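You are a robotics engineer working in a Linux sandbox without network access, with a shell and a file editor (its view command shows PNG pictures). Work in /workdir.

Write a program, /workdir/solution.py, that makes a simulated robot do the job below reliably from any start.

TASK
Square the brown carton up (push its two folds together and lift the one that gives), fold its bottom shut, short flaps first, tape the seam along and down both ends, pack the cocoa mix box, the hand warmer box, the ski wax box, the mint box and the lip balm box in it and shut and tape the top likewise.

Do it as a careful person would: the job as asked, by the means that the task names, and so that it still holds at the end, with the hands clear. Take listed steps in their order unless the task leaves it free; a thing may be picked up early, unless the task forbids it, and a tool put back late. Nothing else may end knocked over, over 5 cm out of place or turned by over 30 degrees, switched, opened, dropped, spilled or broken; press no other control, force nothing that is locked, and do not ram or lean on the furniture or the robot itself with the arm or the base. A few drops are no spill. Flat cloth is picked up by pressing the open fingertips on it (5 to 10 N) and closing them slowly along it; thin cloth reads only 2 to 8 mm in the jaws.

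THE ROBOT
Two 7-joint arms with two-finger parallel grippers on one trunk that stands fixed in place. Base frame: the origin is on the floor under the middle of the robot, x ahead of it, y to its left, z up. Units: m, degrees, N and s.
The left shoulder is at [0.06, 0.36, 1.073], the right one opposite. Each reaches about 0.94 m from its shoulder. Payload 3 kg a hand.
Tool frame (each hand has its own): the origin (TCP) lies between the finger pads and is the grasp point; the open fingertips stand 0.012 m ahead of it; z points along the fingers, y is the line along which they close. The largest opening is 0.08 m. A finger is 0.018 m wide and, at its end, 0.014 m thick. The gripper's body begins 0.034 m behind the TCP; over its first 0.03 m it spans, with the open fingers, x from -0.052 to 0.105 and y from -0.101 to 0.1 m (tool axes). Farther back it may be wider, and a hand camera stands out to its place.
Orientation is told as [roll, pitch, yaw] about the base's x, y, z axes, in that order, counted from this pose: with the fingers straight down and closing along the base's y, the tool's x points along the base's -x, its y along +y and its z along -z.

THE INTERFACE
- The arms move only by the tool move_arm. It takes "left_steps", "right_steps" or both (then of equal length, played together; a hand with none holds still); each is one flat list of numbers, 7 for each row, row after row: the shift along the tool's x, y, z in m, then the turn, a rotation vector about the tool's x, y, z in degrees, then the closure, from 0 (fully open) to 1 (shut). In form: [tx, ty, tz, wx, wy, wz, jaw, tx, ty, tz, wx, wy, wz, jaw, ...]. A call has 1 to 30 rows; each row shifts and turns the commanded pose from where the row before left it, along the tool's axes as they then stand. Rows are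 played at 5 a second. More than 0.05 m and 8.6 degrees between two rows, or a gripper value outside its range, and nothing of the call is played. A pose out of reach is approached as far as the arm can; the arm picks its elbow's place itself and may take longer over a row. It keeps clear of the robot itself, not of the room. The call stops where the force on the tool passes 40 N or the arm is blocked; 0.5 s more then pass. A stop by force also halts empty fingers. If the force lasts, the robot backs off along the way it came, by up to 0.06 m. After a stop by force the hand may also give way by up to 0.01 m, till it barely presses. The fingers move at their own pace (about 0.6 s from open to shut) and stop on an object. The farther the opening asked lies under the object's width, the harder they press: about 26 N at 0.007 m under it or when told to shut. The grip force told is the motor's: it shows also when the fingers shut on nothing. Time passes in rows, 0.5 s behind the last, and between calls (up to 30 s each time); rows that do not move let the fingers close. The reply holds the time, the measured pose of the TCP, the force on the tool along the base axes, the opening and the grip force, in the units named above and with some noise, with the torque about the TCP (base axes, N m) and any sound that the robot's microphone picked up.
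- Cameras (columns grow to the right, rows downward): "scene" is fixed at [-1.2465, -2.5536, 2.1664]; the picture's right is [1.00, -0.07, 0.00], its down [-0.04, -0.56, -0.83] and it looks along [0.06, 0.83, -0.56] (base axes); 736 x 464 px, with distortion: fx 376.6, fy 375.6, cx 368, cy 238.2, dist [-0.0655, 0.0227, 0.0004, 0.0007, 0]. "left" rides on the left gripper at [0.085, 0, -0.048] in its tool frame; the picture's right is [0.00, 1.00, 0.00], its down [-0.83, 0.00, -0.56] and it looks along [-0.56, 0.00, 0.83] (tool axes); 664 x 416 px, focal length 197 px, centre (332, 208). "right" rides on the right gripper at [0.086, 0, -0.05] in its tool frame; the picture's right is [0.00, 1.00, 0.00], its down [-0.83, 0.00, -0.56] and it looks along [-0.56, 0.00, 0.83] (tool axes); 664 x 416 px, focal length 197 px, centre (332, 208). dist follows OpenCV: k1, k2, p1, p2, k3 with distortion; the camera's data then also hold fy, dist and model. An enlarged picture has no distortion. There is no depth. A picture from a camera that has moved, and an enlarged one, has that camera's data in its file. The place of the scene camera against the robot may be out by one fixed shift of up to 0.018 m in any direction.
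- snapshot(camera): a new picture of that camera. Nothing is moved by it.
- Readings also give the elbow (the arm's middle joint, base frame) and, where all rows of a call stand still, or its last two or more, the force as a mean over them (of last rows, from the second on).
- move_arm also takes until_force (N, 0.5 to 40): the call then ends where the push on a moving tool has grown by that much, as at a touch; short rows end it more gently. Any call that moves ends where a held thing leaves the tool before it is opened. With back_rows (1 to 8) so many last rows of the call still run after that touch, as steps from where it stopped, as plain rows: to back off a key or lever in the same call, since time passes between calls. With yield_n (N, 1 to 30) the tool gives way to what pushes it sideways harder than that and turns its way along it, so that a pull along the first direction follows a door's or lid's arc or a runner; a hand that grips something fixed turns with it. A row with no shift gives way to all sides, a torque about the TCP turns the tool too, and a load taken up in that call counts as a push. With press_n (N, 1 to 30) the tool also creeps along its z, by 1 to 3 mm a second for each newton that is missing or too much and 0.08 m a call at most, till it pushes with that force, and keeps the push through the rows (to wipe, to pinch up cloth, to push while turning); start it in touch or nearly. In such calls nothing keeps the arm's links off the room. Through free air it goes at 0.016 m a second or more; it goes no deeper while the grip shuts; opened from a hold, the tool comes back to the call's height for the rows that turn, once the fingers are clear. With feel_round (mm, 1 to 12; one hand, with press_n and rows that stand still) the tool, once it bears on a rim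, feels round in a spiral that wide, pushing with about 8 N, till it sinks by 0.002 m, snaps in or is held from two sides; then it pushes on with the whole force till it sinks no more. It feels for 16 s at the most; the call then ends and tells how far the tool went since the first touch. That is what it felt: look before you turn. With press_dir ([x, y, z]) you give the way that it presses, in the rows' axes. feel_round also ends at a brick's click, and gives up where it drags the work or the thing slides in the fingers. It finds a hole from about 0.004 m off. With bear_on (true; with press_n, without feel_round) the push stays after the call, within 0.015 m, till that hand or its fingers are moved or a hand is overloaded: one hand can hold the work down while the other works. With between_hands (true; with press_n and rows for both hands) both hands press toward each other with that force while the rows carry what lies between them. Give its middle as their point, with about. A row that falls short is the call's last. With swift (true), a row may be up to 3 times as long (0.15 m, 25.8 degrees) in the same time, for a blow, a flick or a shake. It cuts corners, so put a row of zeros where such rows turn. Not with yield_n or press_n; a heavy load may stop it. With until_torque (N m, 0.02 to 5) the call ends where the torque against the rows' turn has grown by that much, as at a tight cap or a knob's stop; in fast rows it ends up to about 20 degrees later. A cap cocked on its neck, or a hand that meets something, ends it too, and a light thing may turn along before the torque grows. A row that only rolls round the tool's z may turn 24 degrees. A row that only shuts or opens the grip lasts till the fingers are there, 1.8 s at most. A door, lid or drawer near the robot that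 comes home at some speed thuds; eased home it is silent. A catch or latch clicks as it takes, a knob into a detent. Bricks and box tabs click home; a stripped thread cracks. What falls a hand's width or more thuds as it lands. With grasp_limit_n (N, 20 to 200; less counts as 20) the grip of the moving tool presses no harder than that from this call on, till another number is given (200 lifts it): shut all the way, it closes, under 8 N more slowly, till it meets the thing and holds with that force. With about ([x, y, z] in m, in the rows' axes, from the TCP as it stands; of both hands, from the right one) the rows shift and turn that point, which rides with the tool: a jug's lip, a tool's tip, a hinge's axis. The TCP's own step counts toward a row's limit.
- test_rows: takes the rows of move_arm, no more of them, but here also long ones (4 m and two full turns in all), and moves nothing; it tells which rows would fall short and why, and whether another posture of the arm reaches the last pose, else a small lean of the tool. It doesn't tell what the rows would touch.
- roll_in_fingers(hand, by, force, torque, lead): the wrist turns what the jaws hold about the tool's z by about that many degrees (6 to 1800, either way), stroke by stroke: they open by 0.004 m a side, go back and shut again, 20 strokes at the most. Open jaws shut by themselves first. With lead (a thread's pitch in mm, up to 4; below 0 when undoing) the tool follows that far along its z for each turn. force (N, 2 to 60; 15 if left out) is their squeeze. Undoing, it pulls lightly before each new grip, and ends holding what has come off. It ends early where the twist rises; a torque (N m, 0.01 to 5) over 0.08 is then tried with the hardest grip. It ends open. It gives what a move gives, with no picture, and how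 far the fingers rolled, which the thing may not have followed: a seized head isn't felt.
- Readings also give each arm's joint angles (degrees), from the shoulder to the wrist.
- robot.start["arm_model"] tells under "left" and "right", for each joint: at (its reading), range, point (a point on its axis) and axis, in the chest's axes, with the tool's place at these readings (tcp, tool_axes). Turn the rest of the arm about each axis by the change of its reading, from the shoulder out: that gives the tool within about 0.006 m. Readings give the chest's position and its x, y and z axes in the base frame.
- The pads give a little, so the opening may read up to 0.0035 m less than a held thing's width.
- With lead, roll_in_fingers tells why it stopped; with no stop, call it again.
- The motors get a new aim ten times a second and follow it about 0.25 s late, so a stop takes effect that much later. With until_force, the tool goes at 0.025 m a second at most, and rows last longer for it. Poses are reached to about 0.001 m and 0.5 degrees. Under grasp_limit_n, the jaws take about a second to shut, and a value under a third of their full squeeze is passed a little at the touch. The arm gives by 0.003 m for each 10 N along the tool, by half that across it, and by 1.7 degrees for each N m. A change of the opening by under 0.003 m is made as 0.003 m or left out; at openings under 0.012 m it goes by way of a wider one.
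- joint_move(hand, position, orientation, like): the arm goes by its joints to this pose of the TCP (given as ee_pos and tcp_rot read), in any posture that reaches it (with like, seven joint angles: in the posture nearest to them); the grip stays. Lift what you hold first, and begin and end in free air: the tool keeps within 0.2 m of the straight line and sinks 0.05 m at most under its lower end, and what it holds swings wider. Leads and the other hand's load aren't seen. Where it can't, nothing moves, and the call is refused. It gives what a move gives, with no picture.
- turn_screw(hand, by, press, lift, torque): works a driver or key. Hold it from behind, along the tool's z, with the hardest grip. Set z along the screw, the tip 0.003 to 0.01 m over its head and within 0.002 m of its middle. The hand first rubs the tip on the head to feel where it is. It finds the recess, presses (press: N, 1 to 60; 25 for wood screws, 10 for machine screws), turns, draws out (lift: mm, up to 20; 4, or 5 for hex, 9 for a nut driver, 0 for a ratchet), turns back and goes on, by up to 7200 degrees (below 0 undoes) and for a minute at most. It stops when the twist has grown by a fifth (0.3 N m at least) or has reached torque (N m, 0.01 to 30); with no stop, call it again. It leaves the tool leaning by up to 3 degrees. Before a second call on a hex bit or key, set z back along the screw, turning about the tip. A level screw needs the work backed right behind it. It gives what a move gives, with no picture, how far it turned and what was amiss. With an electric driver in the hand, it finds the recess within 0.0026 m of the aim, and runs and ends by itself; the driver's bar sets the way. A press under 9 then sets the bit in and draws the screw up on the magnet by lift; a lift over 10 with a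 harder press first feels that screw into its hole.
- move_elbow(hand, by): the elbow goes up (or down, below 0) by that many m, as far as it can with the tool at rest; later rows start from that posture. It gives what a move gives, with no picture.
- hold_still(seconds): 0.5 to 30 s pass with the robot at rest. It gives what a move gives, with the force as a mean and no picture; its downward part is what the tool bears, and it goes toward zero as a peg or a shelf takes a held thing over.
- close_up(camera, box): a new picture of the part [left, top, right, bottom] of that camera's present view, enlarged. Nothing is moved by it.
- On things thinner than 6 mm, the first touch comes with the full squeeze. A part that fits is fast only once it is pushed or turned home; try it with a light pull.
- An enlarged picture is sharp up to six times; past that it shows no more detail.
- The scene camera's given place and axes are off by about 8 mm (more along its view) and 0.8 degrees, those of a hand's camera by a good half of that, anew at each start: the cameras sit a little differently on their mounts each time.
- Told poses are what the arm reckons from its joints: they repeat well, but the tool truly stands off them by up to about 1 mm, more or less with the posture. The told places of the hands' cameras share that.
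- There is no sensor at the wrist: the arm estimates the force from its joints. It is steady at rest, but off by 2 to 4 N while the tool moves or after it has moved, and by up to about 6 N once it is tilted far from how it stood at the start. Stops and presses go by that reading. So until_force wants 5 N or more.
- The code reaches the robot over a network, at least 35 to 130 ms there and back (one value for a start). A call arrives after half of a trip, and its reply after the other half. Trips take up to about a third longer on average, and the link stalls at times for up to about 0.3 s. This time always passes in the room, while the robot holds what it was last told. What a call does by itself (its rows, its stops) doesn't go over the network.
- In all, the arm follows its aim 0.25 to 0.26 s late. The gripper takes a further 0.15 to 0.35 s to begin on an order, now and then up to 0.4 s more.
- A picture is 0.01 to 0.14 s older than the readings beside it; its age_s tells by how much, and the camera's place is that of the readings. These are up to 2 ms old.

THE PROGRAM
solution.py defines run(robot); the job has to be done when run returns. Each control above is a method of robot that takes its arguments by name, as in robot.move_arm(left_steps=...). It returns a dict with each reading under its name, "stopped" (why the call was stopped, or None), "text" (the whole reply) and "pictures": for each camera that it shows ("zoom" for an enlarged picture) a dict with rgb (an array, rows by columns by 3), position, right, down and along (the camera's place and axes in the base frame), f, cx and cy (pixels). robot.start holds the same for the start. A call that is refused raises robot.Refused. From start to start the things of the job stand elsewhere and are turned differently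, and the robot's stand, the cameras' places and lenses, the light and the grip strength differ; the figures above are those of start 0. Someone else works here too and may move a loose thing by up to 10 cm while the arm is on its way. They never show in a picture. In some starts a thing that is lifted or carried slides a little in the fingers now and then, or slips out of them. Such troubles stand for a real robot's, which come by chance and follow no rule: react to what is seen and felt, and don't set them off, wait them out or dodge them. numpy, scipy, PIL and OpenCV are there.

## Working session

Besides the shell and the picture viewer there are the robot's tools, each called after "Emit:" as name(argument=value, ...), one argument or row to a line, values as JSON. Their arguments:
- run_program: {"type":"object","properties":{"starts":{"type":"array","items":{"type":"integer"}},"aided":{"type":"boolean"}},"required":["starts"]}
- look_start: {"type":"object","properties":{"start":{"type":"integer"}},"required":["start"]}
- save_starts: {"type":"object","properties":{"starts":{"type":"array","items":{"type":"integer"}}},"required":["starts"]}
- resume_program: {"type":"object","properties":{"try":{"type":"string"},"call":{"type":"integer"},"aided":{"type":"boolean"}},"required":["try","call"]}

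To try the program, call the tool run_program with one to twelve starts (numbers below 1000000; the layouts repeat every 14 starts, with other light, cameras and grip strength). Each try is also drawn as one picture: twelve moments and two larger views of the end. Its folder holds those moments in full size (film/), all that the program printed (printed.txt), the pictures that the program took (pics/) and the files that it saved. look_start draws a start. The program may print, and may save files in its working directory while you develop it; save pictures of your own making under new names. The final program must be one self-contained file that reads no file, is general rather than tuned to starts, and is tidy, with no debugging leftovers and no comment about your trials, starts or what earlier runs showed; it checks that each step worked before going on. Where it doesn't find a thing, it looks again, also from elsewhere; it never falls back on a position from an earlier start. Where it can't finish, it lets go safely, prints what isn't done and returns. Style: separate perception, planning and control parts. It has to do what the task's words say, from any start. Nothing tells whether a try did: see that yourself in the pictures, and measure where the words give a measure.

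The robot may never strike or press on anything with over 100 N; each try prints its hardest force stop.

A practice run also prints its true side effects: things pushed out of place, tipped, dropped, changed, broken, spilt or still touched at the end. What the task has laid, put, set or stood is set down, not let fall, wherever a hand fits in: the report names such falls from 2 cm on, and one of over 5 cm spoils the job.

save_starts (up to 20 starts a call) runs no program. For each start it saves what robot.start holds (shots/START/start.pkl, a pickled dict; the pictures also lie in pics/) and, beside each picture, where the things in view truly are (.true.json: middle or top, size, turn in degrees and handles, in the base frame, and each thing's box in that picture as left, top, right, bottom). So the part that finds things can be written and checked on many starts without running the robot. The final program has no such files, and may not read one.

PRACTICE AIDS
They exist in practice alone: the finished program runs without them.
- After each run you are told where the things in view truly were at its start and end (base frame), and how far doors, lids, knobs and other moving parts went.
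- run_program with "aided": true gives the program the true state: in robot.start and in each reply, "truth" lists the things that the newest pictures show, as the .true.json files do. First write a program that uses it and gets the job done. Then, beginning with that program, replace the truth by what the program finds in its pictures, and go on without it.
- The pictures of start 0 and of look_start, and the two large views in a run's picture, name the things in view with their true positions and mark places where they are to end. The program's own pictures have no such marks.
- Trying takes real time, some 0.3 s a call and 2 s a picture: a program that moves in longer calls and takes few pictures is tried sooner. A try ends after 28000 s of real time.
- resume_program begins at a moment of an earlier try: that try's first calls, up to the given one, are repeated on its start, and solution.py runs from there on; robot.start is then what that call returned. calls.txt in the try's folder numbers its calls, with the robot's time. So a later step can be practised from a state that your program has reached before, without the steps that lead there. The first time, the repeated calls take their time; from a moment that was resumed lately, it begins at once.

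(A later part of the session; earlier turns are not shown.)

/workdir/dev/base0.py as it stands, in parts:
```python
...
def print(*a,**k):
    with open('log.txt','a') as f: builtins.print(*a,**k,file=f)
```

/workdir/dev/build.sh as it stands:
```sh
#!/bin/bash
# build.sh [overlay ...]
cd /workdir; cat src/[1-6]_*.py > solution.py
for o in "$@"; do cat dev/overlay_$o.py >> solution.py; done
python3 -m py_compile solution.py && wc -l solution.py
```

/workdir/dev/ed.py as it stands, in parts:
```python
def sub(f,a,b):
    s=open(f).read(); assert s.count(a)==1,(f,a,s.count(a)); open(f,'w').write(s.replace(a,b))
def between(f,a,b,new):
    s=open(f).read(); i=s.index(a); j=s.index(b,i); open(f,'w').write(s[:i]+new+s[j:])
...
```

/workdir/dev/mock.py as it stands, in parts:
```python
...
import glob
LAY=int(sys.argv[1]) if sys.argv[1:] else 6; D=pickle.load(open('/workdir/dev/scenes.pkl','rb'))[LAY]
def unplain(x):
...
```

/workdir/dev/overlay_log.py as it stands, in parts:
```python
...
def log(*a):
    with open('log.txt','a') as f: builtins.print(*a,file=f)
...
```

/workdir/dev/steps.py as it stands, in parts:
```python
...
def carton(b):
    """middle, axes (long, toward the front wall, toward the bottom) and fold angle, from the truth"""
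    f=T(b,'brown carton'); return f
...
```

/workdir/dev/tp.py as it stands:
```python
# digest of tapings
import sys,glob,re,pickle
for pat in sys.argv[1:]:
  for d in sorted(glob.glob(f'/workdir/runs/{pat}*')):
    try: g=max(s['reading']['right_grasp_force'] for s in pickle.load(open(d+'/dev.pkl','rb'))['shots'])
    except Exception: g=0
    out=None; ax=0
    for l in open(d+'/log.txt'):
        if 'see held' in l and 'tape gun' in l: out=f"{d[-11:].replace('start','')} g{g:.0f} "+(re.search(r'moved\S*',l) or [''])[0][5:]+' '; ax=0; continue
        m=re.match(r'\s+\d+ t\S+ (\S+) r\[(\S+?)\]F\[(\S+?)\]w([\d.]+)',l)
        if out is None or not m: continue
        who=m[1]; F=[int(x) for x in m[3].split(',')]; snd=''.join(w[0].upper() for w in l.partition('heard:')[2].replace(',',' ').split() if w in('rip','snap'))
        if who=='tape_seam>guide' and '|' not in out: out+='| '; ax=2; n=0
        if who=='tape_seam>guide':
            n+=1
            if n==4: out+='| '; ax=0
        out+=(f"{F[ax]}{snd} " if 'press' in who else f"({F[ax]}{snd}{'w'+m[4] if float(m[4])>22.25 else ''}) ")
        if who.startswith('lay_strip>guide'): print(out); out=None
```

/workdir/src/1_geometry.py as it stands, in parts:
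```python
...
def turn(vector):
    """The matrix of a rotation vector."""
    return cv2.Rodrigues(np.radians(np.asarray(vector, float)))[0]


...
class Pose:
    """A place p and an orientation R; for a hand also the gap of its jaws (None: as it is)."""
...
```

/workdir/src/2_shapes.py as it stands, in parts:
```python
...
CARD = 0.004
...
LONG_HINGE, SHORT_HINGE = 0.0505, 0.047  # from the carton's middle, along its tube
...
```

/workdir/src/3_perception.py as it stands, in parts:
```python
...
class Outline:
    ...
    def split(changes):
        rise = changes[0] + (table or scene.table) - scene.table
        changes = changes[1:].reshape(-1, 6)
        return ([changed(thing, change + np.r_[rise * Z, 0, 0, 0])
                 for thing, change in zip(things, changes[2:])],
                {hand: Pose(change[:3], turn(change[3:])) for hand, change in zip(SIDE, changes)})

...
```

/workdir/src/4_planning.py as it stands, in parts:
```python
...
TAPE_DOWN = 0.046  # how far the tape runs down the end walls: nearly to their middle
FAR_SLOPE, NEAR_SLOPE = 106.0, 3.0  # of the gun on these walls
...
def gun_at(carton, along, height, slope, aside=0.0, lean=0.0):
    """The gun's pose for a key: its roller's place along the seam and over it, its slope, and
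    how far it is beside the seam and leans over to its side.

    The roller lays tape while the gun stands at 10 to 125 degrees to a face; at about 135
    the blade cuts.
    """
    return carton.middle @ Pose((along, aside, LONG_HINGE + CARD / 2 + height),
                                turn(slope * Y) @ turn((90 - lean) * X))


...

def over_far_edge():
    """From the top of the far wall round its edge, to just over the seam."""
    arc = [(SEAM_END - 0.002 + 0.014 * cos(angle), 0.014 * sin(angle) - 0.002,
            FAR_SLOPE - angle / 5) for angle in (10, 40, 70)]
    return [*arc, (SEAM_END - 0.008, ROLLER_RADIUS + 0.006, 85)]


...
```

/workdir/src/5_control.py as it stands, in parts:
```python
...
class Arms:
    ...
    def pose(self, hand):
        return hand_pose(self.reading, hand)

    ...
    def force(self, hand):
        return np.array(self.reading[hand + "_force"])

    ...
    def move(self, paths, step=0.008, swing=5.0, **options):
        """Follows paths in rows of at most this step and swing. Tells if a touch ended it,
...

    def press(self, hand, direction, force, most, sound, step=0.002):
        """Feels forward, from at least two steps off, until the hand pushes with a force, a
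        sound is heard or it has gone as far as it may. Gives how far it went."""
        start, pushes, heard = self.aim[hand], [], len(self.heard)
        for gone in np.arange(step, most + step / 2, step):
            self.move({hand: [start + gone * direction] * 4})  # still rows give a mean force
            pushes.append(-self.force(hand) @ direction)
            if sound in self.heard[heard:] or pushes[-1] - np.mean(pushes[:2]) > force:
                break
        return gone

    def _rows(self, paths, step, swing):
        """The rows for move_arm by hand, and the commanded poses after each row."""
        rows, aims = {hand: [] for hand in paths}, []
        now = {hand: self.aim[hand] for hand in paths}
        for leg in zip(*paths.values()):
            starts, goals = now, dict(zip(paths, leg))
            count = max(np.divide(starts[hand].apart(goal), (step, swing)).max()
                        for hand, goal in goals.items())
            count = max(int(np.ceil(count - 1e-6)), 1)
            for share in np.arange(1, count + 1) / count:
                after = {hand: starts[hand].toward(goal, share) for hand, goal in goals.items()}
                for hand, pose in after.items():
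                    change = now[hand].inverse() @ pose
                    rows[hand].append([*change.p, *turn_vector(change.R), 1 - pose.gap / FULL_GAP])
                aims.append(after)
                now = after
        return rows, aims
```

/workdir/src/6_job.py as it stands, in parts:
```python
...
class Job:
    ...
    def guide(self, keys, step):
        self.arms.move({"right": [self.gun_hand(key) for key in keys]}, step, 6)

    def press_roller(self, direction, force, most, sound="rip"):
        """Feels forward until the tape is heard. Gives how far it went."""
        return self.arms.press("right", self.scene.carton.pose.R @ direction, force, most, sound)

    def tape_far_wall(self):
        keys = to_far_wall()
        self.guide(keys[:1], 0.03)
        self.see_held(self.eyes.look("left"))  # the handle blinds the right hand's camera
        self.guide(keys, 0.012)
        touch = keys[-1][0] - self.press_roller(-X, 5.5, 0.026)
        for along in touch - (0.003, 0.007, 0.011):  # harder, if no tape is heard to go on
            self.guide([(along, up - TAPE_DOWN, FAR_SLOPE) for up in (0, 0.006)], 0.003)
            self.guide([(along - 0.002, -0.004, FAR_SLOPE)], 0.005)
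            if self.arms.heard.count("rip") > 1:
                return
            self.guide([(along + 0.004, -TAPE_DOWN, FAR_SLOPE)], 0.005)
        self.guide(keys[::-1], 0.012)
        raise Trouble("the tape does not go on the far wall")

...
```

Emit:
resume_program(
  try="078_start30",
  call=132,
  aided=true,
)

```text
start 30: the program ran to its end; ended at 611 s after 187 calls; force stops 1, the hardest at 40 N; side effects: parcel back bottom is still touched; parcel front bottom is still touched; parcel gun is still touched; picture: runs/081_start30/film.png
truly, at the start (base frame, m): cocoa mix box middle [0.808, 0.173, 0.758], turned 16.0 degrees; brown carton inside top [0.694, 0.0, 0.818], turned -94.0 degrees; hand warmer box middle [0.797, 0.358, 0.758], turned 83.0 degrees; ski wax box middle [0.679, 0.273, 0.754], turned 168.0 degrees; mint box middle [0.651, -0.326, 0.752], turned 24.0 degrees; lip balm box middle [0.773, -0.325, 0.751], turned 139.0 degrees; brown carton back bottom flap middle [0.64, -0.147, 0.751], turned to 0.0 degrees (shut 90.0, open 0.0); brown carton back wall middle [0.729, -0.153, 0.751], turned to 178.0 degrees (shut 90.0, open 0.0); brown carton back top flap middle [0.818, -0.159, 0.751], turned to 0.0 degrees (shut 90.0, open 0.0); brown carton left bottom flap middle [0.656, 0.037, 0.748], turned to 0.0 degrees (shut 90.0, open 0.0); red tape gun middle [0.834, -0.474, 0.769], turned -12.0 degrees; brown carton front bottom flap middle [0.65, 0.003, 0.742], turned to 0.0 degrees (shut 90.0, open 0.0); brown carton left wall middle [0.741, 0.032, 0.748], turned to 2.0 degrees (shut 90.0, open 0.0)
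truly, at the end (base frame, m): brown carton middle [0.683, 0.01, 0.866], turned 164.0 degrees; cocoa mix box middle [0.816, 0.174, 0.758], turned -31.0 degrees; brown carton inside top [0.662, -0.063, 0.911], turned 164.0 degrees; hand warmer box middle [0.797, 0.358, 0.758], turned 83.0 degrees; ski wax box middle [0.679, 0.273, 0.754], turned 168.0 degrees; mint box middle [0.64, -0.326, 0.752], turned 179.0 degrees; lip balm box middle [0.766, -0.351, 0.751], turned 180.0 degrees; brown carton right bottom flap middle [0.587, -0.044, 0.913], turned to 90.0 degrees (shut 90.0, open 0.0); brown carton right wall middle [0.551, -0.032, 0.866], turned to 87.4 degrees (shut 90.0, open 0.0); red tape gun middle [0.856, -0.131, 1.074], turned 173.0 degrees; brown carton back bottom flap middle [0.645, -0.099, 0.917], turned to 90.3 degrees (shut 90.0, open 0.0); brown carton front bottom flap middle [0.672, -0.026, 0.917], turned to 90.3 degrees (shut 90.0, open 0.0); brown carton back wall middle [0.634, -0.135, 0.866], turned to 92.6 degrees (shut 90.0, open 0.0); brown carton left bottom flap middle [0.73, -0.081, 0.913], turned to 90.0 degrees (shut 90.0, open 0.0); brown carton right top flap middle [0.551, -0.032, 0.782], turned to 0.0 degrees (shut 90.0, open 0.0); brown carton front top flap middle [0.683, 0.01, 0.778], turned to 0.8 degrees (shut 90.0, open 0.0)
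truly, parts that move: brown carton back bottom flap turns from 90 (shut) to 0 (open) degrees: 0 at the start, 0 to 90.3 on the way, 90.3 at the end; brown carton back wall turns from 90 (shut) to 0 (open) degrees: 178 at the start, 92.2 to 178 on the way, 92.6 at the end; brown carton back top flap turns from 90 (shut) to 0 (open) degrees: 0 at the start, 0 to 2 on the way, 1.9 at the end; brown carton left bottom flap turns from 90 (shut) to 0 (open) degrees: 0 at the start, 0 to 90 on the way, 90 at the end; brown carton front bottom flap turns from 90 (shut) to 0 (open) degrees: 0 at the start, 0 to 90.3 on the way, 90.3 at the end; brown carton left wall turns from 90 (shut) to 0 (open) degrees: 2 at the start, 2 to 87.8 on the way, 87.8 at the end; brown carton right bottom flap turns from 90 (shut) to 0 (open) degrees: 88.3 at the start, 88.3 to 90 on the way, 90 at the end; brown carton right wall turns from 90 (shut) to 0 (open) degrees: 87.8 at the start, 87.4 to 87.8 on the way, 87.4 at the end
```

```bash
cd /workdir; cat > dev/pr.py <<'E'
import sys,re
out=None
for l in open(f'/workdir/runs/{sys.argv[1]}/log.txt'):
    if l.startswith('PROBE'):
        if out: print(out)
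        out=l.strip()[6:].ljust(18); continue
    if l.startswith('TROUBLE') and out: out+=l.strip()[:90]
    m=re.match(r'\s+\d+ t\S+ (\S+) r\[(\S+?)\]F\[(\S+?)\]w([\d.]+) q\[(\S+)\]',l)
    if out is None or not m: continue
    F=[int(x) for x in m[3].split(',')]; snd=''.join(w[0].upper() for w in l.partition('heard:')[2].replace(',',' ').split() if w in('rip','snap'))
    w='w'+m[4] if float(m[4])>22.25 else ''
    out+=f"{F[0]}{snd}{w} " if 'press' in m[1] else f"({F[0]}{snd}{w}) "
print(out)
E
python3 dev/pr.py 081_start30; grep -n "40 N" runs/081_start30/log.txt runs/078_start30/log.txt | cut -c1-250 | head -5
```

```text
-3.2 106 plain    (0) -1 -2 -1 -1 1 3 1R (2w22.4) (2w22.4) (-1S) (-3) 
-3.2 114 plain    (-1) -2 -1 0 -1 -1 2 2R (1w22.4) (2w22.4) (-1S) (-2) 
-3.2 106 ramp     (-2) -2 -2 -1 -2 0 0 3 2R (2w22.4) (4RRw23.2) (-2) (-1) 
-3.2 106 dab      (-1S) -1 0 0 -2 0 2 3R (5Rw22.8) (3Rw22.8) (4Rw22.8) (-2) (0) 
0 106 dab         (0S) 0 -2 -1 -2 0 2 2 0w22.4 1w22.4 (2Rw23.2) (2w23.2) (4Rw23.2) (-1) (0) 
-3.2 102 plain    (0S) 0 -2 -1 0 2 4 2 3w22.4 2w22.4 (1w22.8) (2w23.2) (-1) (-2) 
-8 106 plain      (-1) 0 0 -2 1 1 2 3w22.4 2w22.4 4w22.4 (3w23.2) (1w23.2) (-1) (-1) 
-8 114 plain      (0) -1 -1 1 1 1 1w22.4 2w22.4 2w22.8 3w22.8 (4w23.2) (2w23.6) (-2) (-1) 
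0 106 plain       (0) -1 -2 -1 -2 0 1 1 2w22.4 2w22.4 (2w23.2) (2w23.2) (-1) (-2) 
-3.2 114 dab      (-1) 1 -2 0 2 4 1w22.4 2w22.4 1w22.4 1w22.8 (2w23.6) (1Rw23.6) (3Rw23.6) (-2S) (-1) 
-3.2 106 plain    (-1) 0 -2 0 3 3 2 2w22.4 3w22.4 3w22.8 (2w23.2) (3w23.2) (0) (-1) 
-3.2 114 ramp     (-2) -3 -1 1 2 2 2w22.4 2w22.4 4w22.8 3w23.2 (2w23.2) (1w24.4) (-3) (-1) 
runs/081_start30/log.txt:13:  148 t331.4 take_hold>grip r[806,-487,760]F[-1,0,0]w22.0 q[-6,57,-4,82,5,28,-1] bB87 fB87 [681,11,866]164/90 stops so far: 1, the hardest at 40 N stopped in row 1 (right hand): the force on the tool passed its limit at 40
runs/081_start30/log.txt:14:  149 t332.3 take_hold>grip r[806,-487,760]F[-2,1,-2]w22.0 q[-6,57,-4,82,5,28,-1] bB87 fB87 [681,11,866]164/90 stops so far: 1, the hardest at 40 N
runs/081_start30/log.txt:15:  150 t333.4 is_holding>wait  bB87 fB87 [681,11,866]164/90 stops so far: 1, the hardest at 40 N
runs/081_start30/log.txt:16:  151 t334.9 take_gun>take_hold r[805,-487,810]F[-1,-1,-5]w22.0 q[-6,51,-4,85,5,31,-1] bB87 fB87 [681,11,866]164/90 stops so far: 1, the hardest at 40 N
runs/081_start30/log.txt:17:  152 t336.1 tape>lay_strip l[584,-41,933]F[-5,1,24]w54.0 q[30,23,3,117,-84,12,96]  [682,10,866]164/90 stops so far: 1, the hardest at 40 N
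```

```bash
cd /workdir; cp -r src bak/src_15a; cat > /tmp/e.py <<'E'
import sys; sys.path.insert(0,'/workdir/dev')
from ed import *
between(J,'        touch = keys[-1][0] - self.press_roller(-X, 5.5, 0.026)\n','        self.guide(keys[::-1], 0.012)\n',
'''        along = keys[-1][0] - self.press_roller(-X, 5.5, 0.026) - 0.002
        for dab in (0, 0.005, 0.006):
            self.guide(up_far_wall(along, dab), 0.013)
            if self.arms.heard.count("rip") > 1:
                return
            self.guide([(along + 0.008, height, FAR_SLOPE) for height in (-0.01, -TAPE_DOWN)], 0.01)
''')
sub(P,'''def over_far_edge():''','''def up_far_wall(along, dab):
    """Pressing ever deeper. Dabs give the roller more force than a weak grip can keep up."""
    return [(along + dab * (-1) ** index - 0.0003 * index, height, FAR_SLOPE)
            for index, height in enumerate(np.linspace(-TAPE_DOWN, -0.004, 14))]


def over_far_edge():''')
sub(P,'''    return carton.middle @ Pose((along, aside, LONG_HINGE + CARD / 2 + height),
                                turn(slope * Y) @ turn((90 - lean) * X))''','''    yaw = carton.skew if height < 0 else 0.0  # square to an end wall
    return carton.middle @ Pose((along, aside, LONG_HINGE + CARD / 2 + height),
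                                turn(yaw * Z) @ turn(slope * Y) @ turn((90 - lean) * X))''')
between(C,'    def press(','    def _rows(','''    def press(self, hand, direction, force, most, sound, step=0.002):
        """Feels forward, from at least two steps off, until the hand pushes with a force, a
        sound is heard, the jaws give or it has gone as far as it may. Gives how far it went."""
        start, pushes, heard, gap = self.aim[hand], [], len(self.heard), self.pose(hand).gap
        for gone in np.arange(step, most + step / 2, step):
            self.move({hand: [start + gone * direction] * 4})  # still rows give a mean force
            pushes.append(-self.force(hand) @ direction)
            if (pushes[-1] - np.mean(pushes[:2]) > force or sound in self.heard[heard:]
                    or self.pose(hand).gap > gap + 0.0006):
                break
        return gone

''')
E
cat dev/ed.py; python3 /tmp/e.py; grep -n "def tape_far_wall" -A16 src/6_job.py; grep -n "def press" -A16 src/5_control.py
```

```text
def sub(f,a,b):
    s=open(f).read(); assert s.count(a)==1,(f,a,s.count(a)); open(f,'w').write(s.replace(a,b))
def between(f,a,b,new):
    s=open(f).read(); i=s.index(a); j=s.index(b,i); open(f,'w').write(s[:i]+new+s[j:])
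G,S,V,P,C,J=['/workdir/src/'+n+'.py' for n in ('1_geometry','2_shapes','3_perception','4_planning','5_control','6_job')]
472:    def tape_far_wall(self):
473-        keys = to_far_wall()
474-        self.guide(keys[:1], 0.03)
475-        self.see_held(self.eyes.look("left"))  # the handle blinds the right hand's camera
476-        self.guide(keys, 0.012)
477-        along = keys[-1][0] - self.press_roller(-X, 5.5, 0.026) - 0.002
478-        for dab in (0, 0.005, 0.006):
479-            self.guide(up_far_wall(along, dab), 0.013)
480-            if self.arms.heard.count("rip") > 1:
481-                return
482-            self.guide([(along + 0.008, height, FAR_SLOPE) for height in (-0.01, -TAPE_DOWN)], 0.01)
483-        self.guide(keys[::-1], 0.012)
484-        raise Trouble("the tape does not go on the far wall")
485-
486-    def tape_seam(self):
487-        """Halfway along, the left hand gets out of the gun's way."""
488-        beside, keys = holding_beside_seam(self.scene.carton), over_far_edge()
93:    def press(self, hand, direction, force, most, sound, step=0.002):
94-        """Feels forward, from at least two steps off, until the hand pushes with a force, a
95-        sound is heard, the jaws give or it has gone as far as it may. Gives how far it went."""
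96-        start, pushes, heard, gap = self.aim[hand], [], len(self.heard), self.pose(hand).gap
97-        for gone in np.arange(step, most + step / 2, step):
98-            self.move({hand: [start + gone * direction] * 4})  # still rows give a mean force
99-            pushes.append(-self.force(hand) @ direction)
100-            if (pushes[-1] - np.mean(pushes[:2]) > force or sound in self.heard[heard:]
101-                    or self.pose(hand).gap > gap + 0.0006):
102-                break
103-        return gone
104-
105-    def _rows(self, paths, step, swing):
106-        """The rows for move_arm by hand, and the commanded poses after each row."""
107-        rows, aims = {hand: [] for hand in paths}, []
108-        now = {hand: self.aim[hand] for hand in paths}
109-        for leg in zip(*paths.values()):
```

```bash
cd /workdir; dev/build.sh log check && python3 dev/mock.py | tail -1; python3 dev/resume.py 78_30 132
```

```text
2534 solution.py
mock done 6 drag:rig take:lip take:min {'take_box': 9, 'take_hold': 9}
/workdir/runs/078_start30/ 132 tape the bottom
```

Emit:
resume_program(
  try="078_start30",
  call=132,
  aided=true,
)

```text
start 30: the program ran to its end; ended at 928 s after 291 calls; force stops 0; side effects: none; picture: runs/082_start30/film.png
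truly, at the start (base frame, m): cocoa mix box middle [0.808, 0.173, 0.758], turned 16.0 degrees; brown carton inside top [0.694, 0.0, 0.818], turned -94.0 degrees; hand warmer box middle [0.797, 0.358, 0.758], turned 83.0 degrees; ski wax box middle [0.679, 0.273, 0.754], turned 168.0 degrees; mint box middle [0.651, -0.326, 0.752], turned 24.0 degrees; lip balm box middle [0.773, -0.325, 0.751], turned 139.0 degrees; brown carton back bottom flap middle [0.64, -0.147, 0.751], turned to 0.0 degrees (shut 90.0, open 0.0); brown carton back wall middle [0.729, -0.153, 0.751], turned to 178.0 degrees (shut 90.0, open 0.0); brown carton back top flap middle [0.818, -0.159, 0.751], turned to 0.0 degrees (shut 90.0, open 0.0); brown carton left bottom flap middle [0.656, 0.037, 0.748], turned to 0.0 degrees (shut 90.0, open 0.0); red tape gun middle [0.834, -0.474, 0.769], turned -12.0 degrees; brown carton front bottom flap middle [0.65, 0.003, 0.742], turned to 0.0 degrees (shut 90.0, open 0.0); brown carton left wall middle [0.741, 0.032, 0.748], turned to 2.0 degrees (shut 90.0, open 0.0)
truly, at the end (base frame, m): brown carton middle [0.679, 0.009, 0.792], turned -15.0 degrees; brown carton back top flap middle [0.655, -0.104, 0.843], turned to 90.3 degrees (shut 90.0, open 0.0); brown carton back wall middle [0.645, -0.141, 0.792], turned to 92.2 degrees (shut 90.0, open 0.0); brown carton front top flap middle [0.67, -0.028, 0.843], turned to 90.3 degrees (shut 90.0, open 0.0); brown carton left top flap middle [0.591, -0.046, 0.839], turned to 90.0 degrees (shut 90.0, open 0.0); brown carton left wall middle [0.554, -0.038, 0.792], turned to 87.8 degrees (shut 90.0, open 0.0); brown carton right top flap middle [0.733, -0.087, 0.839], turned to 90.0 degrees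 (shut 90.0, open 0.0); red tape gun middle [0.833, -0.471, 0.769], turned -12.0 degrees
truly, parts that move: brown carton back bottom flap turns from 90 (shut) to 0 (open) degrees: 0 at the start, 0 to 90.3 on the way, 90 at the end; brown carton back wall turns from 90 (shut) to 0 (open) degrees: 178 at the start, 92.2 to 178 on the way, 92.2 at the end; brown carton back top flap turns from 90 (shut) to 0 (open) degrees: 0 at the start, -129.3 to 90.3 on the way, 90.3 at the end; brown carton left bottom flap turns from 90 (shut) to 0 (open) degrees: 0 at the start, 0 to 90 on the way, 89.7 at the end; brown carton front bottom flap turns from 90 (shut) to 0 (open) degrees: 0 at the start, 0 to 90.3 on the way, 90 at the end; brown carton left wall turns from 90 (shut) to 0 (open) degrees: 2 at the start, 2 to 87.8 on the way, 87.8 at the end; brown carton right bottom flap turns from 90 (shut) to 0 (open) degrees: 88.3 at the start, 88.3 to 90 on the way, 89.7 at the end; brown carton right wall turns from 90 (shut) to 0 (open) degrees: 87.8 at the start, 87.7 to 87.8 on the way, 87.8 at the end
```

```bash
cd /workdir; python3 dev/tp.py 082; cat runs/082_start30/printed.txt | head; grep -n "tape_far_wall" runs/082_start30/log.txt | cut -c1-180 | head -20; cat dev/drop.sh; dev/drop.sh 078 | cut -c1-220 | head -90
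```

```text
082_30 g21 [0,-1,7][-1,-2,0] (-2) -1 -2 -2 -2 0 2 3 2R (2RRw22.8) | (-6) -5 -5 -2R (2RRR) (-1RRRR) | (-2Rw22.4) -1 -3 -5 -6 -7 -11 (-7Rw24.0) (-3w24.8) -2 -1 -1 -2 -3 -2 -4 -6 -9 (0Sw25.2) 
082_30 g21 [0,-1,8][-1,-2,0] (-1) 0 -2 0 -1 0 1 4R (2Rw22.8) | (-6R) -6 -5 0 4 (4RRR) (0RRRR) | (-1) -1 -2 -1 -2 -7R (-8R) (0SRw24.0) (-1Sw23.6) 
21:  153 t342.4 tape_far_wall>guide r[845,-105,1126]F[-2,-2,-7]w22.0 q[-1,42,13,69,76,60,79]  [681,12,866]164/90
23:  155 t345.4 tape_far_wall>guide r[865,-113,1028]F[-2,0,-5]w22.0 q[-2,52,14,66,80,58,82]  [681,12,866]164/90
32:  164 t359.6 tape_far_wall>guide r[845,-108,1070]F[2,-3,-6]w22.8 q[-2,44,16,73,80,57,81]  [681,12,866]164/90 heard: rip, rip
257:  382 t830.3 tape_far_wall>guide r[846,-107,1051]F[-2,1,-5]w22.0 q[-9,49,26,70,69,55,74] l wall88 [678,7,792]-15/90
259:  384 t833.2 tape_far_wall>guide r[867,-109,954]F[-1,0,-5]w22.0 q[-6,66,24,54,66,61,82] l wall88 [678,7,792]-15/90
267:  392 t846.1 tape_far_wall>guide r[850,-104,995]F[2,-2,-6]w22.8 q[-8,57,26,65,68,59,80] l wall88 [678,7,792]-15/90 heard: rip
#!/bin/bash
for d in /workdir/runs/$1*; do echo $d; sed -n '/== put the tape gun back/,$p' $d/log.txt | grep "PROBE\|TROUBLE\|Error\|see gun.*\(MOVED\)\|gun.*NOTF" | sed 's/ q\[[^]]*\]//g' | sed "s/'name': 'red tape gun', //; s/'size.*'yaw/'yaw/; s/'box.*//; s/'foot_top.*//; s/ [bflr][BT]-*[0-9]*//g; s/ l wall[0-9]*//; s/PROBE //; s/'//g; s/tape gun//; s/^result True.*/result True/; s/   see gun//; s/{centre: //" | cut -c1-${2:-100} | uniq | grep -v "MOVED 0.0[0-4]" | awk '/NOTF/{n++; if(n>2) next} {print}' | head -${3:-30}; done
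/workdir/runs/078_start29
drop out 3 15
lies [0.806, -0.525, 0.769], yaw: -8.0, tilt: 0, 
 [275, 276]: None 6s NOTFOUND 
 [278, 279]: [832,-620,769] yaw9.1 tilt0 ag0.90 MOVED 0.117 17  
result True
 [324, 325]: None 6s NOTFOUND 
 [327, 328]: [831,-618,769] yaw9.3 tilt0 ag0.90 MOVED 0.140 5  
drop return 11 17
lies [0.751, -0.492, 0.769], yaw: -87.0, tilt: 0, 
 [365, 366]: [712,-639,769] yaw-87.2 tilt0 ag0.74 MOVED 0.124 98 OFF[4,-3,0]-0 fl0 7s 
TROUBLE the work does not stay where it is seen
TROUBLE stopped in row 4 (right hand): the force on the tool passed its limit at 40 N (the readings 
TROUBLE the work does not stay where it is seen
result False [0.862, -0.499, 0.769], yaw: -73.0, tilt: 0, 
/workdir/runs/078_start30
/workdir/runs/078_start32
drop return 6 15
lies [0.754, -0.236, 0.767], yaw: -32.0, tilt: 176, 
 [232, 233]: [905,-260,777] yaw-31.2 tilt4 ag0.95 MOVED 0.360 179  
 [278, 279]: [842,-619,769] yaw-0.0 tilt0 ag0.94 MOVED 0.273 179  
result True
drop out 10 15
lies None
 [378, 379]: [861,-196,777] yaw-14.9 tilt4 ag0.98 MOVED 0.428 180  
 [409, 410]: [842,-616,769] yaw0.3 tilt0 ag0.97 MOVED 0.340 179 OFF[3,3,0]0 fl0  
result True
drop back 11 12
stop stopped in row 12 (left hand): the force on the tool passed its limit at 40 N (the readings are
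lies None
 [470, 471]: [718,-489,777] yaw-138.2 tilt4 ag0.74 MOVED 0.248 176 OFF[-1,5,1]-1 fl0 7s 
TROUBLE stopped in row 3 (right hand): the force on the tool passed its limit at 40 N (the readings 
 [564, 565]: [837,-616,769] yaw0.4 tilt0 ag0.96 MOVED 0.225 176 OFF[3,3,0]0 fl0  
result True
drop in 3 14
lies None
 [629, 630]: [794,-445,777] yaw-127.3 tilt4 ag0.76 MOVED 0.229 177 5s 
 [682, 683]: [837,-617,769] yaw0.2 tilt0 ag0.96 MOVED 0.148 176 OFF[3,3,0]0 fl0  
result True
/workdir/runs/078_start33
drop out 9 15
lies None
 [214, 215]: [766,-169,777] yaw-20.6 tilt4 ag0.96 MOVED 0.426 179  
 [233, 234]: [837,-581,769] yaw9.8 tilt0 ag0.92 MOVED 0.416 179  
result True
drop return 13 15
lies [0.744, -0.454, 0.792], yaw: -21.0, tilt: 20, 
result True
drop in 3 14
lies None
 [386, 387]: None 6s NOTFOUND 
 [389, 390]: None 6s NOTFOUND 
 [392, 393]: [822,-381,777] yaw-116.2 tilt4 ag0.77 MOVED 0.207 177 15s 
TROUBLE stopped in row 3 (right hand): the force on the tool passed its limit at 40 N (the readings 
 [488, 489]: [840,-582,769] yaw0.0 tilt0 ag0.92 MOVED 0.181 177  
result True
drop back 9 12
lies None
 [532, 533]: [791,-632,777] yaw-109.8 tilt4 ag0.78 MOVED 0.099 177 7s 
 [552, 553]: [838,-609,769] yaw9.8 tilt0 ag0.95 MOVED 0.057 177  
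TROUBLE the  does not lie where it belongs
TROUBLE the  does not lie where it belongs
result True
/workdir/runs/078_start34
drop out 3 13
lies [0.712, -0.353, 0.783], yaw: -31.0, tilt: 14, 
result True
drop return 11 13
lies [0.707, -0.39, 0.769], yaw: -7.0, tilt: 0, 
TROUBLE stopped in row 8 (right hand): the force on the tool passed its limit at 40 N (the readings 
result True
drop in 2 14
lies None
 [342, 343]: [773,-381,777] yaw-132.4 tilt4 ag0.71 MOVED 0.117 176 OFF[-9,2,1]-1 fl0 6s 
 [385, 386]: [833,-487,769] yaw10.3 tilt0 ag0.89 MOVED 0.193 176  
result True
drop back 2 12
lies None
 [429, 430]: None 7s NOTFOUND 
 [432, 433]: None 7s NOTFOUND 
TROUBLE recover the  is not seen
TROUBLE the  is not seen
TROUBLE recover the  is not seen
TROUBLE recover the  is not seen
result False None
/workdir/runs/078_start37
drop return 8 14
lies [0.702, -0.357, 0.795], yaw: -10.0, tilt: 23, 
 [239, 240]: [833,-427,766] yaw-10.3 tilt19 ag0.78 MOVED 0.067 28 OFF[0,4,-29]-0 fl0 7s 
 [260, 261]: [841,-482,768] yaw10.1 tilt0 ag0.87 MOVED 0.056 28 OFF[-1,4,-1]0 fl0 6s 
```

View /workdir/runs/082_start30/film.png

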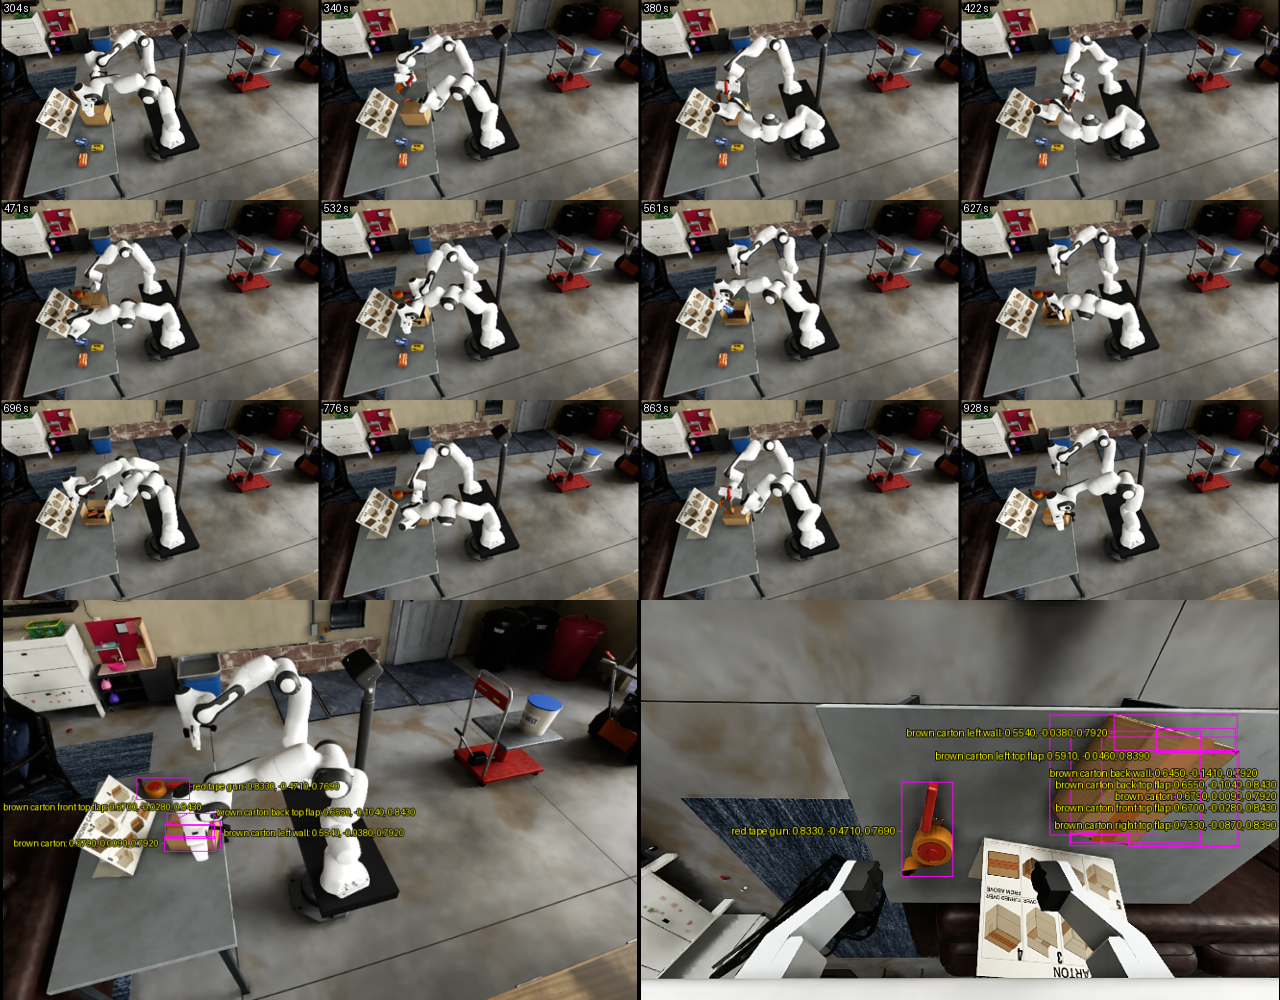

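```bash
cd /workdir; sed -n '/drop return 11 17/,$p' runs/078_start29/log.txt | sed 's/ [bflr][BT]-*[0-9]*//g' | cut -c1-190 | head -70; sed -n 668,735p src/4_planning.py
```

```text
PROBE drop return 11 17
  354 t752.1 attempt>exp_drop r[665,-550,874]F[-1,1,0]w70 q[-18,27,-1,113,23,35,-40]  [681,14,866]165/90 stops so far: 2, the hardest at 40 N
  355 t753.7 exp_drop>wait   [681,14,866]165/90 stops so far: 2, the hardest at 40 N
PROBE lies {'name': 'red tape gun', 'centre': [0.751, -0.492, 0.769], 'size': [0.307, 0.125, 0.058], 'yaw': -87.0, 'tilt': 0, 'foot_top_z': [0.74, 0.798], 'handles': [[0.73, -0.399, 0.769]]}
== recover (call 357)
  358 t755.0 is_holding>wait   [681,14,866]165/90 stops so far: 2, the hardest at 40 N
  359 t756.4 recover>draw_off r[664,-550,894]F[0,-1,-1]w70 q[-18,25,-2,113,22,37,-39]  [681,14,866]165/90 stops so far: 2, the hardest at 40 N
  360 t758.6 recover>draw_off r[663,-550,1041]F[-1,2,-2]w70 q[-17,13,-4,108,17,53,-33]  [681,14,866]165/90 stops so far: 2, the hardest at 40 N
  361 t761.6 search>travel l[613,118,1090]F[1,2,1]w80 q[9,10,12,104,11,68,10] r[569,-219,1090]F[1,0,-4]w80 q[1,-4,11,121,15,64,12] l wall88 [681,14,866]165/90 stops so far: 2, the hardest at
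   see carton [362, 363]: standing[660,-59,740] yaw-14.9 skew-2.1 [87,85,83,83,0,0,0,0] ag0.82  
  364 t765.2 park>travel l[560,280,1081]F[0,1,1]w80 q[3,-7,6,126,1,62,8] r[560,-401,1080]F[0,1,-2]w80 q[-7,-8,2,127,0,62,-5]  [681,14,866]165/90 stops so far: 2, the hardest at 40 N
   see gun [365, 366]: tape gun[712,-639,769] yaw-87.2 tilt0 ag0.74 MOVED 0.124 98 OFF[4,-3,0]-0 fl0 7s 
   see box [365, 366]: cocoa mix box[850,264,758] yaw174.6 tilt0 ag0.93  
   see box [365, 366]: None  NOTFOUND hand warmer box
  367 t775.6 search>travel l[615,119,1089]F[0,2,1]w80 q[9,10,12,103,11,68,10] r[569,-218,1090]F[0,0,-2]w80 q[1,-4,10,121,15,64,13] l wall88 [681,14,866]165/90 stops so far: 2, the hardest at
   see box [368, 369]: None  NOTFOUND hand warmer box
  370 t779.6 search>travel l[580,300,1071]F[1,1,1]w80 q[2,-4,5,123,0,60,6] r[580,-421,1070]F[0,1,-2]w80 q[-8,-4,1,123,0,61,-7]  [681,14,866]165/90 stops so far: 2, the hardest at 40 N
   see box [371, 372]: None  NOTFOUND hand warmer box
  373 t785.0 search>travel l[721,241,1070]F[0,2,1]w80 q[3,22,9,88,-3,70,-38] r[720,-359,1070]F[0,1,-1]w80 q[-5,20,6,92,-2,68,-48] l wall88 [681,14,866]165/90 stops so far: 2, the hardest at 
   see box [374, 375]: None 3s NOTFOUND hand warmer box
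  376 t791.0 search>travel l[759,140,1070]F[1,3,1]w80 q[6,37,17,66,-10,78,-78] r[760,-260,1071]F[-1,-1,-1]w80 q[-3,30,14,77,-8,74,-88] l wall88 [681,14,866]165/90 stops so far: 2, the hardes
   see box [377, 378]: None 3s NOTFOUND hand warmer box
   see box [365, 366]: ski wax box[740,172,754] yaw-119.3 tilt0 ag0.98  
   see box [365, 366]: mint box[664,-450,752] yaw-178.3 tilt0 ag0.87  
   see box [365, 366]: None  NOTFOUND lip balm box
  379 t800.4 search>travel l[614,118,1090]F[1,1,1]w80 q[10,10,11,104,11,68,9] r[569,-219,1092]F[0,0,-1]w80 q[1,-4,10,121,15,64,13] l wall88 [681,14,866]165/90 stops so far: 2, the hardest at
   see box [380, 381]: lip balm box[781,-377,760] yaw128.9 tilt90 ag0.58 MOVED 0.049 95 OFF[-17,43,9]22 fl0  
  382 t804.5 park>travel l[560,280,1080]F[0,0,0]w80 q[4,-7,5,126,1,62,8] l wall88 [681,14,866]165/90 stops so far: 2, the hardest at 40 N
  383 t812.6 approach>travel r[767,-530,887]F[-1,1,-3]w27 q[-18,44,6,81,-5,56,-101]  [681,14,866]165/90 stops so far: 2, the hardest at 40 N
   see gun [384]: tape gun[705,-630,756] yaw-89.3 tilt10 ag0.82 MOVED 0.018 10 OFF[-3,6,-13]-2 fl0  
  385 t813.7 approach_gun>approach r[763,-523,889]F[-1,1,-3]w27 q[-18,42,6,83,-5,55,-100]  [681,14,866]165/90 stops so far: 2, the hardest at 40 N
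  386 t817.4 ready_gun>drag r[764,-523,814]F[1,1,-2]w27 q[-18,50,6,82,-6,48,-100]  [681,14,866]165/90 stops so far: 2, the hardest at 40 N
  387 t819.1 ready_gun>drag r[764,-524,810]F[-6,0,14]w28 q[-18,50,6,82,-6,48,-100]  [681,14,866]165/90 stops so far: 2, the hardest at 40 N
  388 t821.5 ready_gun>drag r[794,-524,810]F[-5,1,13]w28 q[-17,56,6,71,-6,54,-100]  [681,14,866]165/90 stops so far: 2, the hardest at 40 N
  389 t823.3 ready_gun>drag r[793,-524,891]F[-1,-1,-2]w27 q[-17,48,7,72,-6,60,-100]  [681,14,866]165/90 stops so far: 2, the hardest at 40 N
  390 t827.4 search>travel l[614,118,1090]F[-1,3,1]w80 q[10,10,11,104,11,68,9] r[568,-218,1090]F[-2,-1,-2]w80 q[2,-5,10,121,15,64,12] l wall88 [681,14,866]165/90 stops so far: 2, the hardest
   see carton [391, 392]: standing[661,-60,740] yaw-14.9 skew-2.0 [90,86,82,83,0,0,0,0] ag0.76  
  393 t830.2 park>travel l[560,280,1081]F[0,0,1]w80 q[4,-7,5,126,1,62,8] r[560,-400,1080]F[1,0,-3]w80 q[-6,-8,2,127,0,62,-5]  [681,14,866]165/90 stops so far: 2, the hardest at 40 N
   see gun [394, 395]: tape gun[743,-640,769] yaw-85.7 tilt0 ag0.70 MOVED 0.019 10 OFF[4,-3,0]0 fl0  
   see box [394, 395]: cocoa mix box[849,264,758] yaw174.6 tilt0 ag0.95  
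   see box [394, 395]: None  NOTFOUND hand warmer box
  396 t833.8 search>travel l[614,118,1090]F[1,2,1]w80 q[10,10,11,103,11,68,10] r[570,-219,1091]F[-1,1,-2]w80 q[2,-4,9,121,15,64,13] l wall88 [681,14,866]165/90 stops so far: 2, the hardest a
   see box [397, 398]: None  NOTFOUND hand warmer box
  399 t838.0 search>travel l[580,300,1070]F[-1,0,1]w80 q[3,-4,4,123,1,61,6] r[580,-420,1069]F[1,0,1]w80 q[-7,-4,0,123,0,61,-7]  [681,14,866]165/90 stops so far: 2, the hardest at 40 N
   see box [400, 401]: None  NOTFOUND hand warmer box
  402 t843.0 search>travel l[720,241,1071]F[-1,2,0]w80 q[4,22,8,89,-3,69,-38] r[720,-360,1070]F[-2,2,-1]w80 q[-4,20,5,92,-2,68,-49] l wall88 [681,14,866]165/90 stops so far: 2, the hardest a
   see box [403, 404]: None  NOTFOUND hand warmer box
  405 t848.3 search>travel l[760,140,1071]F[-1,2,1]w80 q[7,37,16,66,-10,78,-78] r[760,-261,1071]F[-1,0,-1]w80 q[-2,30,14,77,-7,74,-88] l wall88 [681,14,866]165/90 stops so far: 2, the hardes
   see box [406, 407]: None 4s NOTFOUND hand warmer box
   see box [394, 395]: ski wax box[741,172,754] yaw-118.2 tilt0 ag0.98  
   see box [394, 395]: mint box[664,-450,752] yaw-178.1 tilt0 ag0.87  
   see box [394, 395]: None  NOTFOUND lip balm box
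  408 t858.1 search>travel l[613,118,1090]F[0,1,0]w80 q[10,10,10,104,12,68,9] r[568,-218,1090]F[0,2,-2]w80 q[2,-4,10,121,15,63,13] l wall88 [681,14,866]165/90 stops so far: 2, the hardest at
   see box [409, 410]: None  NOTFOUND lip balm box
  411 t862.0 search>travel l[581,301,1070]F[0,2,1]w80 q[4,-4,3,123,0,61,6] r[582,-420,1071]F[0,1,-2]w80 q[-7,-4,0,123,0,61,-7]  [681,14,866]165/90 stops so far: 2, the hardest at 40 N
   see box [412, 413]: None  NOTFOUND lip balm box
  414 t867.6 search>travel l[720,239,1071]F[-1,0,1]w80 q[4,22,7,88,-3,70,-38] r[720,-361,1070]F[-2,1,-3]w80 q[-5,20,5,92,-2,68,-49] l wall88 [681,14,866]165/90 stops so far: 2, the hardest a
   see box [415, 416]: None 4s NOTFOUND lip balm box
  417 t874.4 search>travel l[760,140,1070]F[0,3,1]w80 q[8,37,15,66,-10,78,-78] r[760,-260,1071]F[0,0,0]w80 q[-2,30,14,77,-7,74,-88] l wall88 [681,14,866]165/90 stops so far: 2, the hardest a
   see box [418, 419]: lip balm box[790,-382,759] yaw127.6 tilt83 ag0.62 MOVED 0.011 7 OFF[-15,35,8]13 fl0 5s 
  420 t883.5 park>travel l[560,280,1080]F[0,1,1]w80 q[3,-8,6,126,1,61,8] l wall88 [681,14,866]165/90 stops so far: 2, the hardest at 40 N
  421 t886.8 approach>travel r[794,-530,888]F[0,0,-2]w27 q[-18,49,7,72,-6,60,-100] l wall88 [681,14,866]165/90 stops so far: 2, the hardest at 40 N
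   see gun [422]: tape gun[734,-634,769] yaw-88.2 tilt0 ag0.80 MOVED 0.010 3 OFF[-4,3,0]-2 fl0  
  423 t893.7 approach>travel r[790,-530,890]F[0,1,-1]w27 q[15,52,-34,78,8,53,78] l wall88 [681,14,866]165/90 stops so far: 2, the hardest at 40 N
   see gun [424]: tape gun[739,-637,769] yaw-85.9 tilt0 ag0.65  
  425 t900.2 approach>travel r[791,-527,889]F[2,0,0]w27 q[-19,48,9,73,-8,59,-99] l wall88 [681,14,866]165/90 stops so far: 2, the hardest at 40 N
   see gun [426]: tape gun[736,-635,769] yaw-87.5 tilt0 ag0.86 OFF[-3,3,0]-2 fl0  
  427 t907.1 approach>travel r[791,-530,891]F[0,0,0]w27 q[15,52,-34,78,8,53,78] l wall88 [681,14,866]165/90 stops so far: 2, the hardest at 40 N
   see gun [428]: tape gun[740,-636,769] yaw-85.9 tilt0 ag0.64  
  429 t913.6 approach>travel r[791,-526,888]F[-1,0,-2]w27 q[-19,48,9,73,-8,59,-99] l wall88 [681,14,866]165/90 stops so far: 2, the hardest at 40 N
    clouds = [Block(work_pose(scene.table), (0.3, 0.2, 0.02)).surface(0.015)]
    if scene.carton.stance == "flat":
        carton = place_to_square(scene.carton)
        clouds += [skin(carton)] * (carton is not scene.carton)
        for paths in squaring(carton)[0]:
            clouds += [hand_points(pose) for path in paths.values() for pose in path]
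    points = np.vstack(clouds)
    return points[points[:, 2] < scene.table + 0.06]


# ---- Getting a tape gun back that has slipped out of the fingers ----

def can_take(scene, gun):
    """Whether the gun lies so that it can be taken for taping."""
    grasp, blocks = gun.pose @ GUN_GRIP.with_gap(0.048), scene.blocks(without=[gun.name])
    return gun.pose.R[2, 2] > cos(5) and is_free(scene, "right", grasp, blocks, 0.002)


def fetching(scene, gun):
    """The drag that brings the gun to where it can be handled, or at least nearer to that."""
    def is_handy(dragged):
        return can_take(scene, dragged) or hoisting(scene, dragged)

    def gain(dragged):
        before, after = (each.bulk().pose.p[:2] - GUN_PLACE for each in (gun, dragged))
        return np.linalg.norm(before) - np.linalg.norm(after)

    return (dragging(scene, gun, is_handy)
            or dragging(scene, gun, lambda dragged: gain(dragged) > 0.1)
            or dragging(scene, gun, lambda dragged: gain(dragged) > 0.03))


def hoisting(scene, gun):
    """The right hand's pose at the end of the handle, and the one above it at which the gun
    hangs from the fingers; or None."""
    end, across = gun.pose @ HANDLE_END, gun.pose.R[:, 1]
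    if abs(across[2]) > sin(25):
        return None
    blocks, down = scene.blocks(without=[gun.name]), unit(across * across[2] - Z)
    end[2] = max(end[2], scene.table + 0.019)
    for pitch, side, share in product((0, 20, -20, 40, -40), (1, -1), (0.7, 0.3, 0)):
        fingers = turn(pitch * across) @ down
        axes = np.column_stack([side * np.cross(across, fingers), side * across, fingers])
        pinch = Pose(end, axes, 0.055)
        hanging = pinch + (share * (gun.bulk().pose.p - end) + 0.33 * Z)
        if (in_reach("right", hanging) and is_free(scene, "right", pinch, blocks, 0.004)
                and clearance(pinch @ palm_points(), gun.blocks()) > 0.004):
            return pinch, hanging.with_gap(None)
    return None


def unhoisting(scene, home, side):
    """The way on which the hanging gun is swung away from the robot and laid on its proper side,
    near its home. It turns stiffly in the fingers, whose y lies along its own or, with side -1,
    against it."""
    blocks, fingers = scene.blocks(without=[Gun.name]), tool(90 - 90 * side)
    places = [level(0.82, home.p[1] + aside, home.p[2], yaw)
              for aside in (0, 0.03, -0.03, 0.06, 0.1, 0.15) for yaw in (0, -10, 10)]
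    place = max(places, key=lambda pose: min(clearance(skin(Gun(pose)), blocks), 0.03))
    way = []
    for lean in range(9, 91, 9):  # about the roller's edge, which is drawn along a little
        end = turn((90 - lean) * Y) @ (HANDLE_END + (-ROLLER_RADIUS, 0, GUN_AXIS_HEIGHT))
        edge = (ROLLER_RADIUS + 0.02 * (1 - lean / 90), 0, -GUN_AXIS_HEIGHT)
        way.append(Pose(edge + end, turn(0.5 * (lean - 90) * Y) @ fingers))
    backswing = Pose(way[0].p + (-0.12, 0, 0.055), turn(15 * Y) @ fingers)
    way = [backswing, way[0] + 0.055 * Z, way[0] + 0.01 * Z, *way[1:-1], way[-1] + 0.002 * Z]
    return [place @ pose for pose in way]
```

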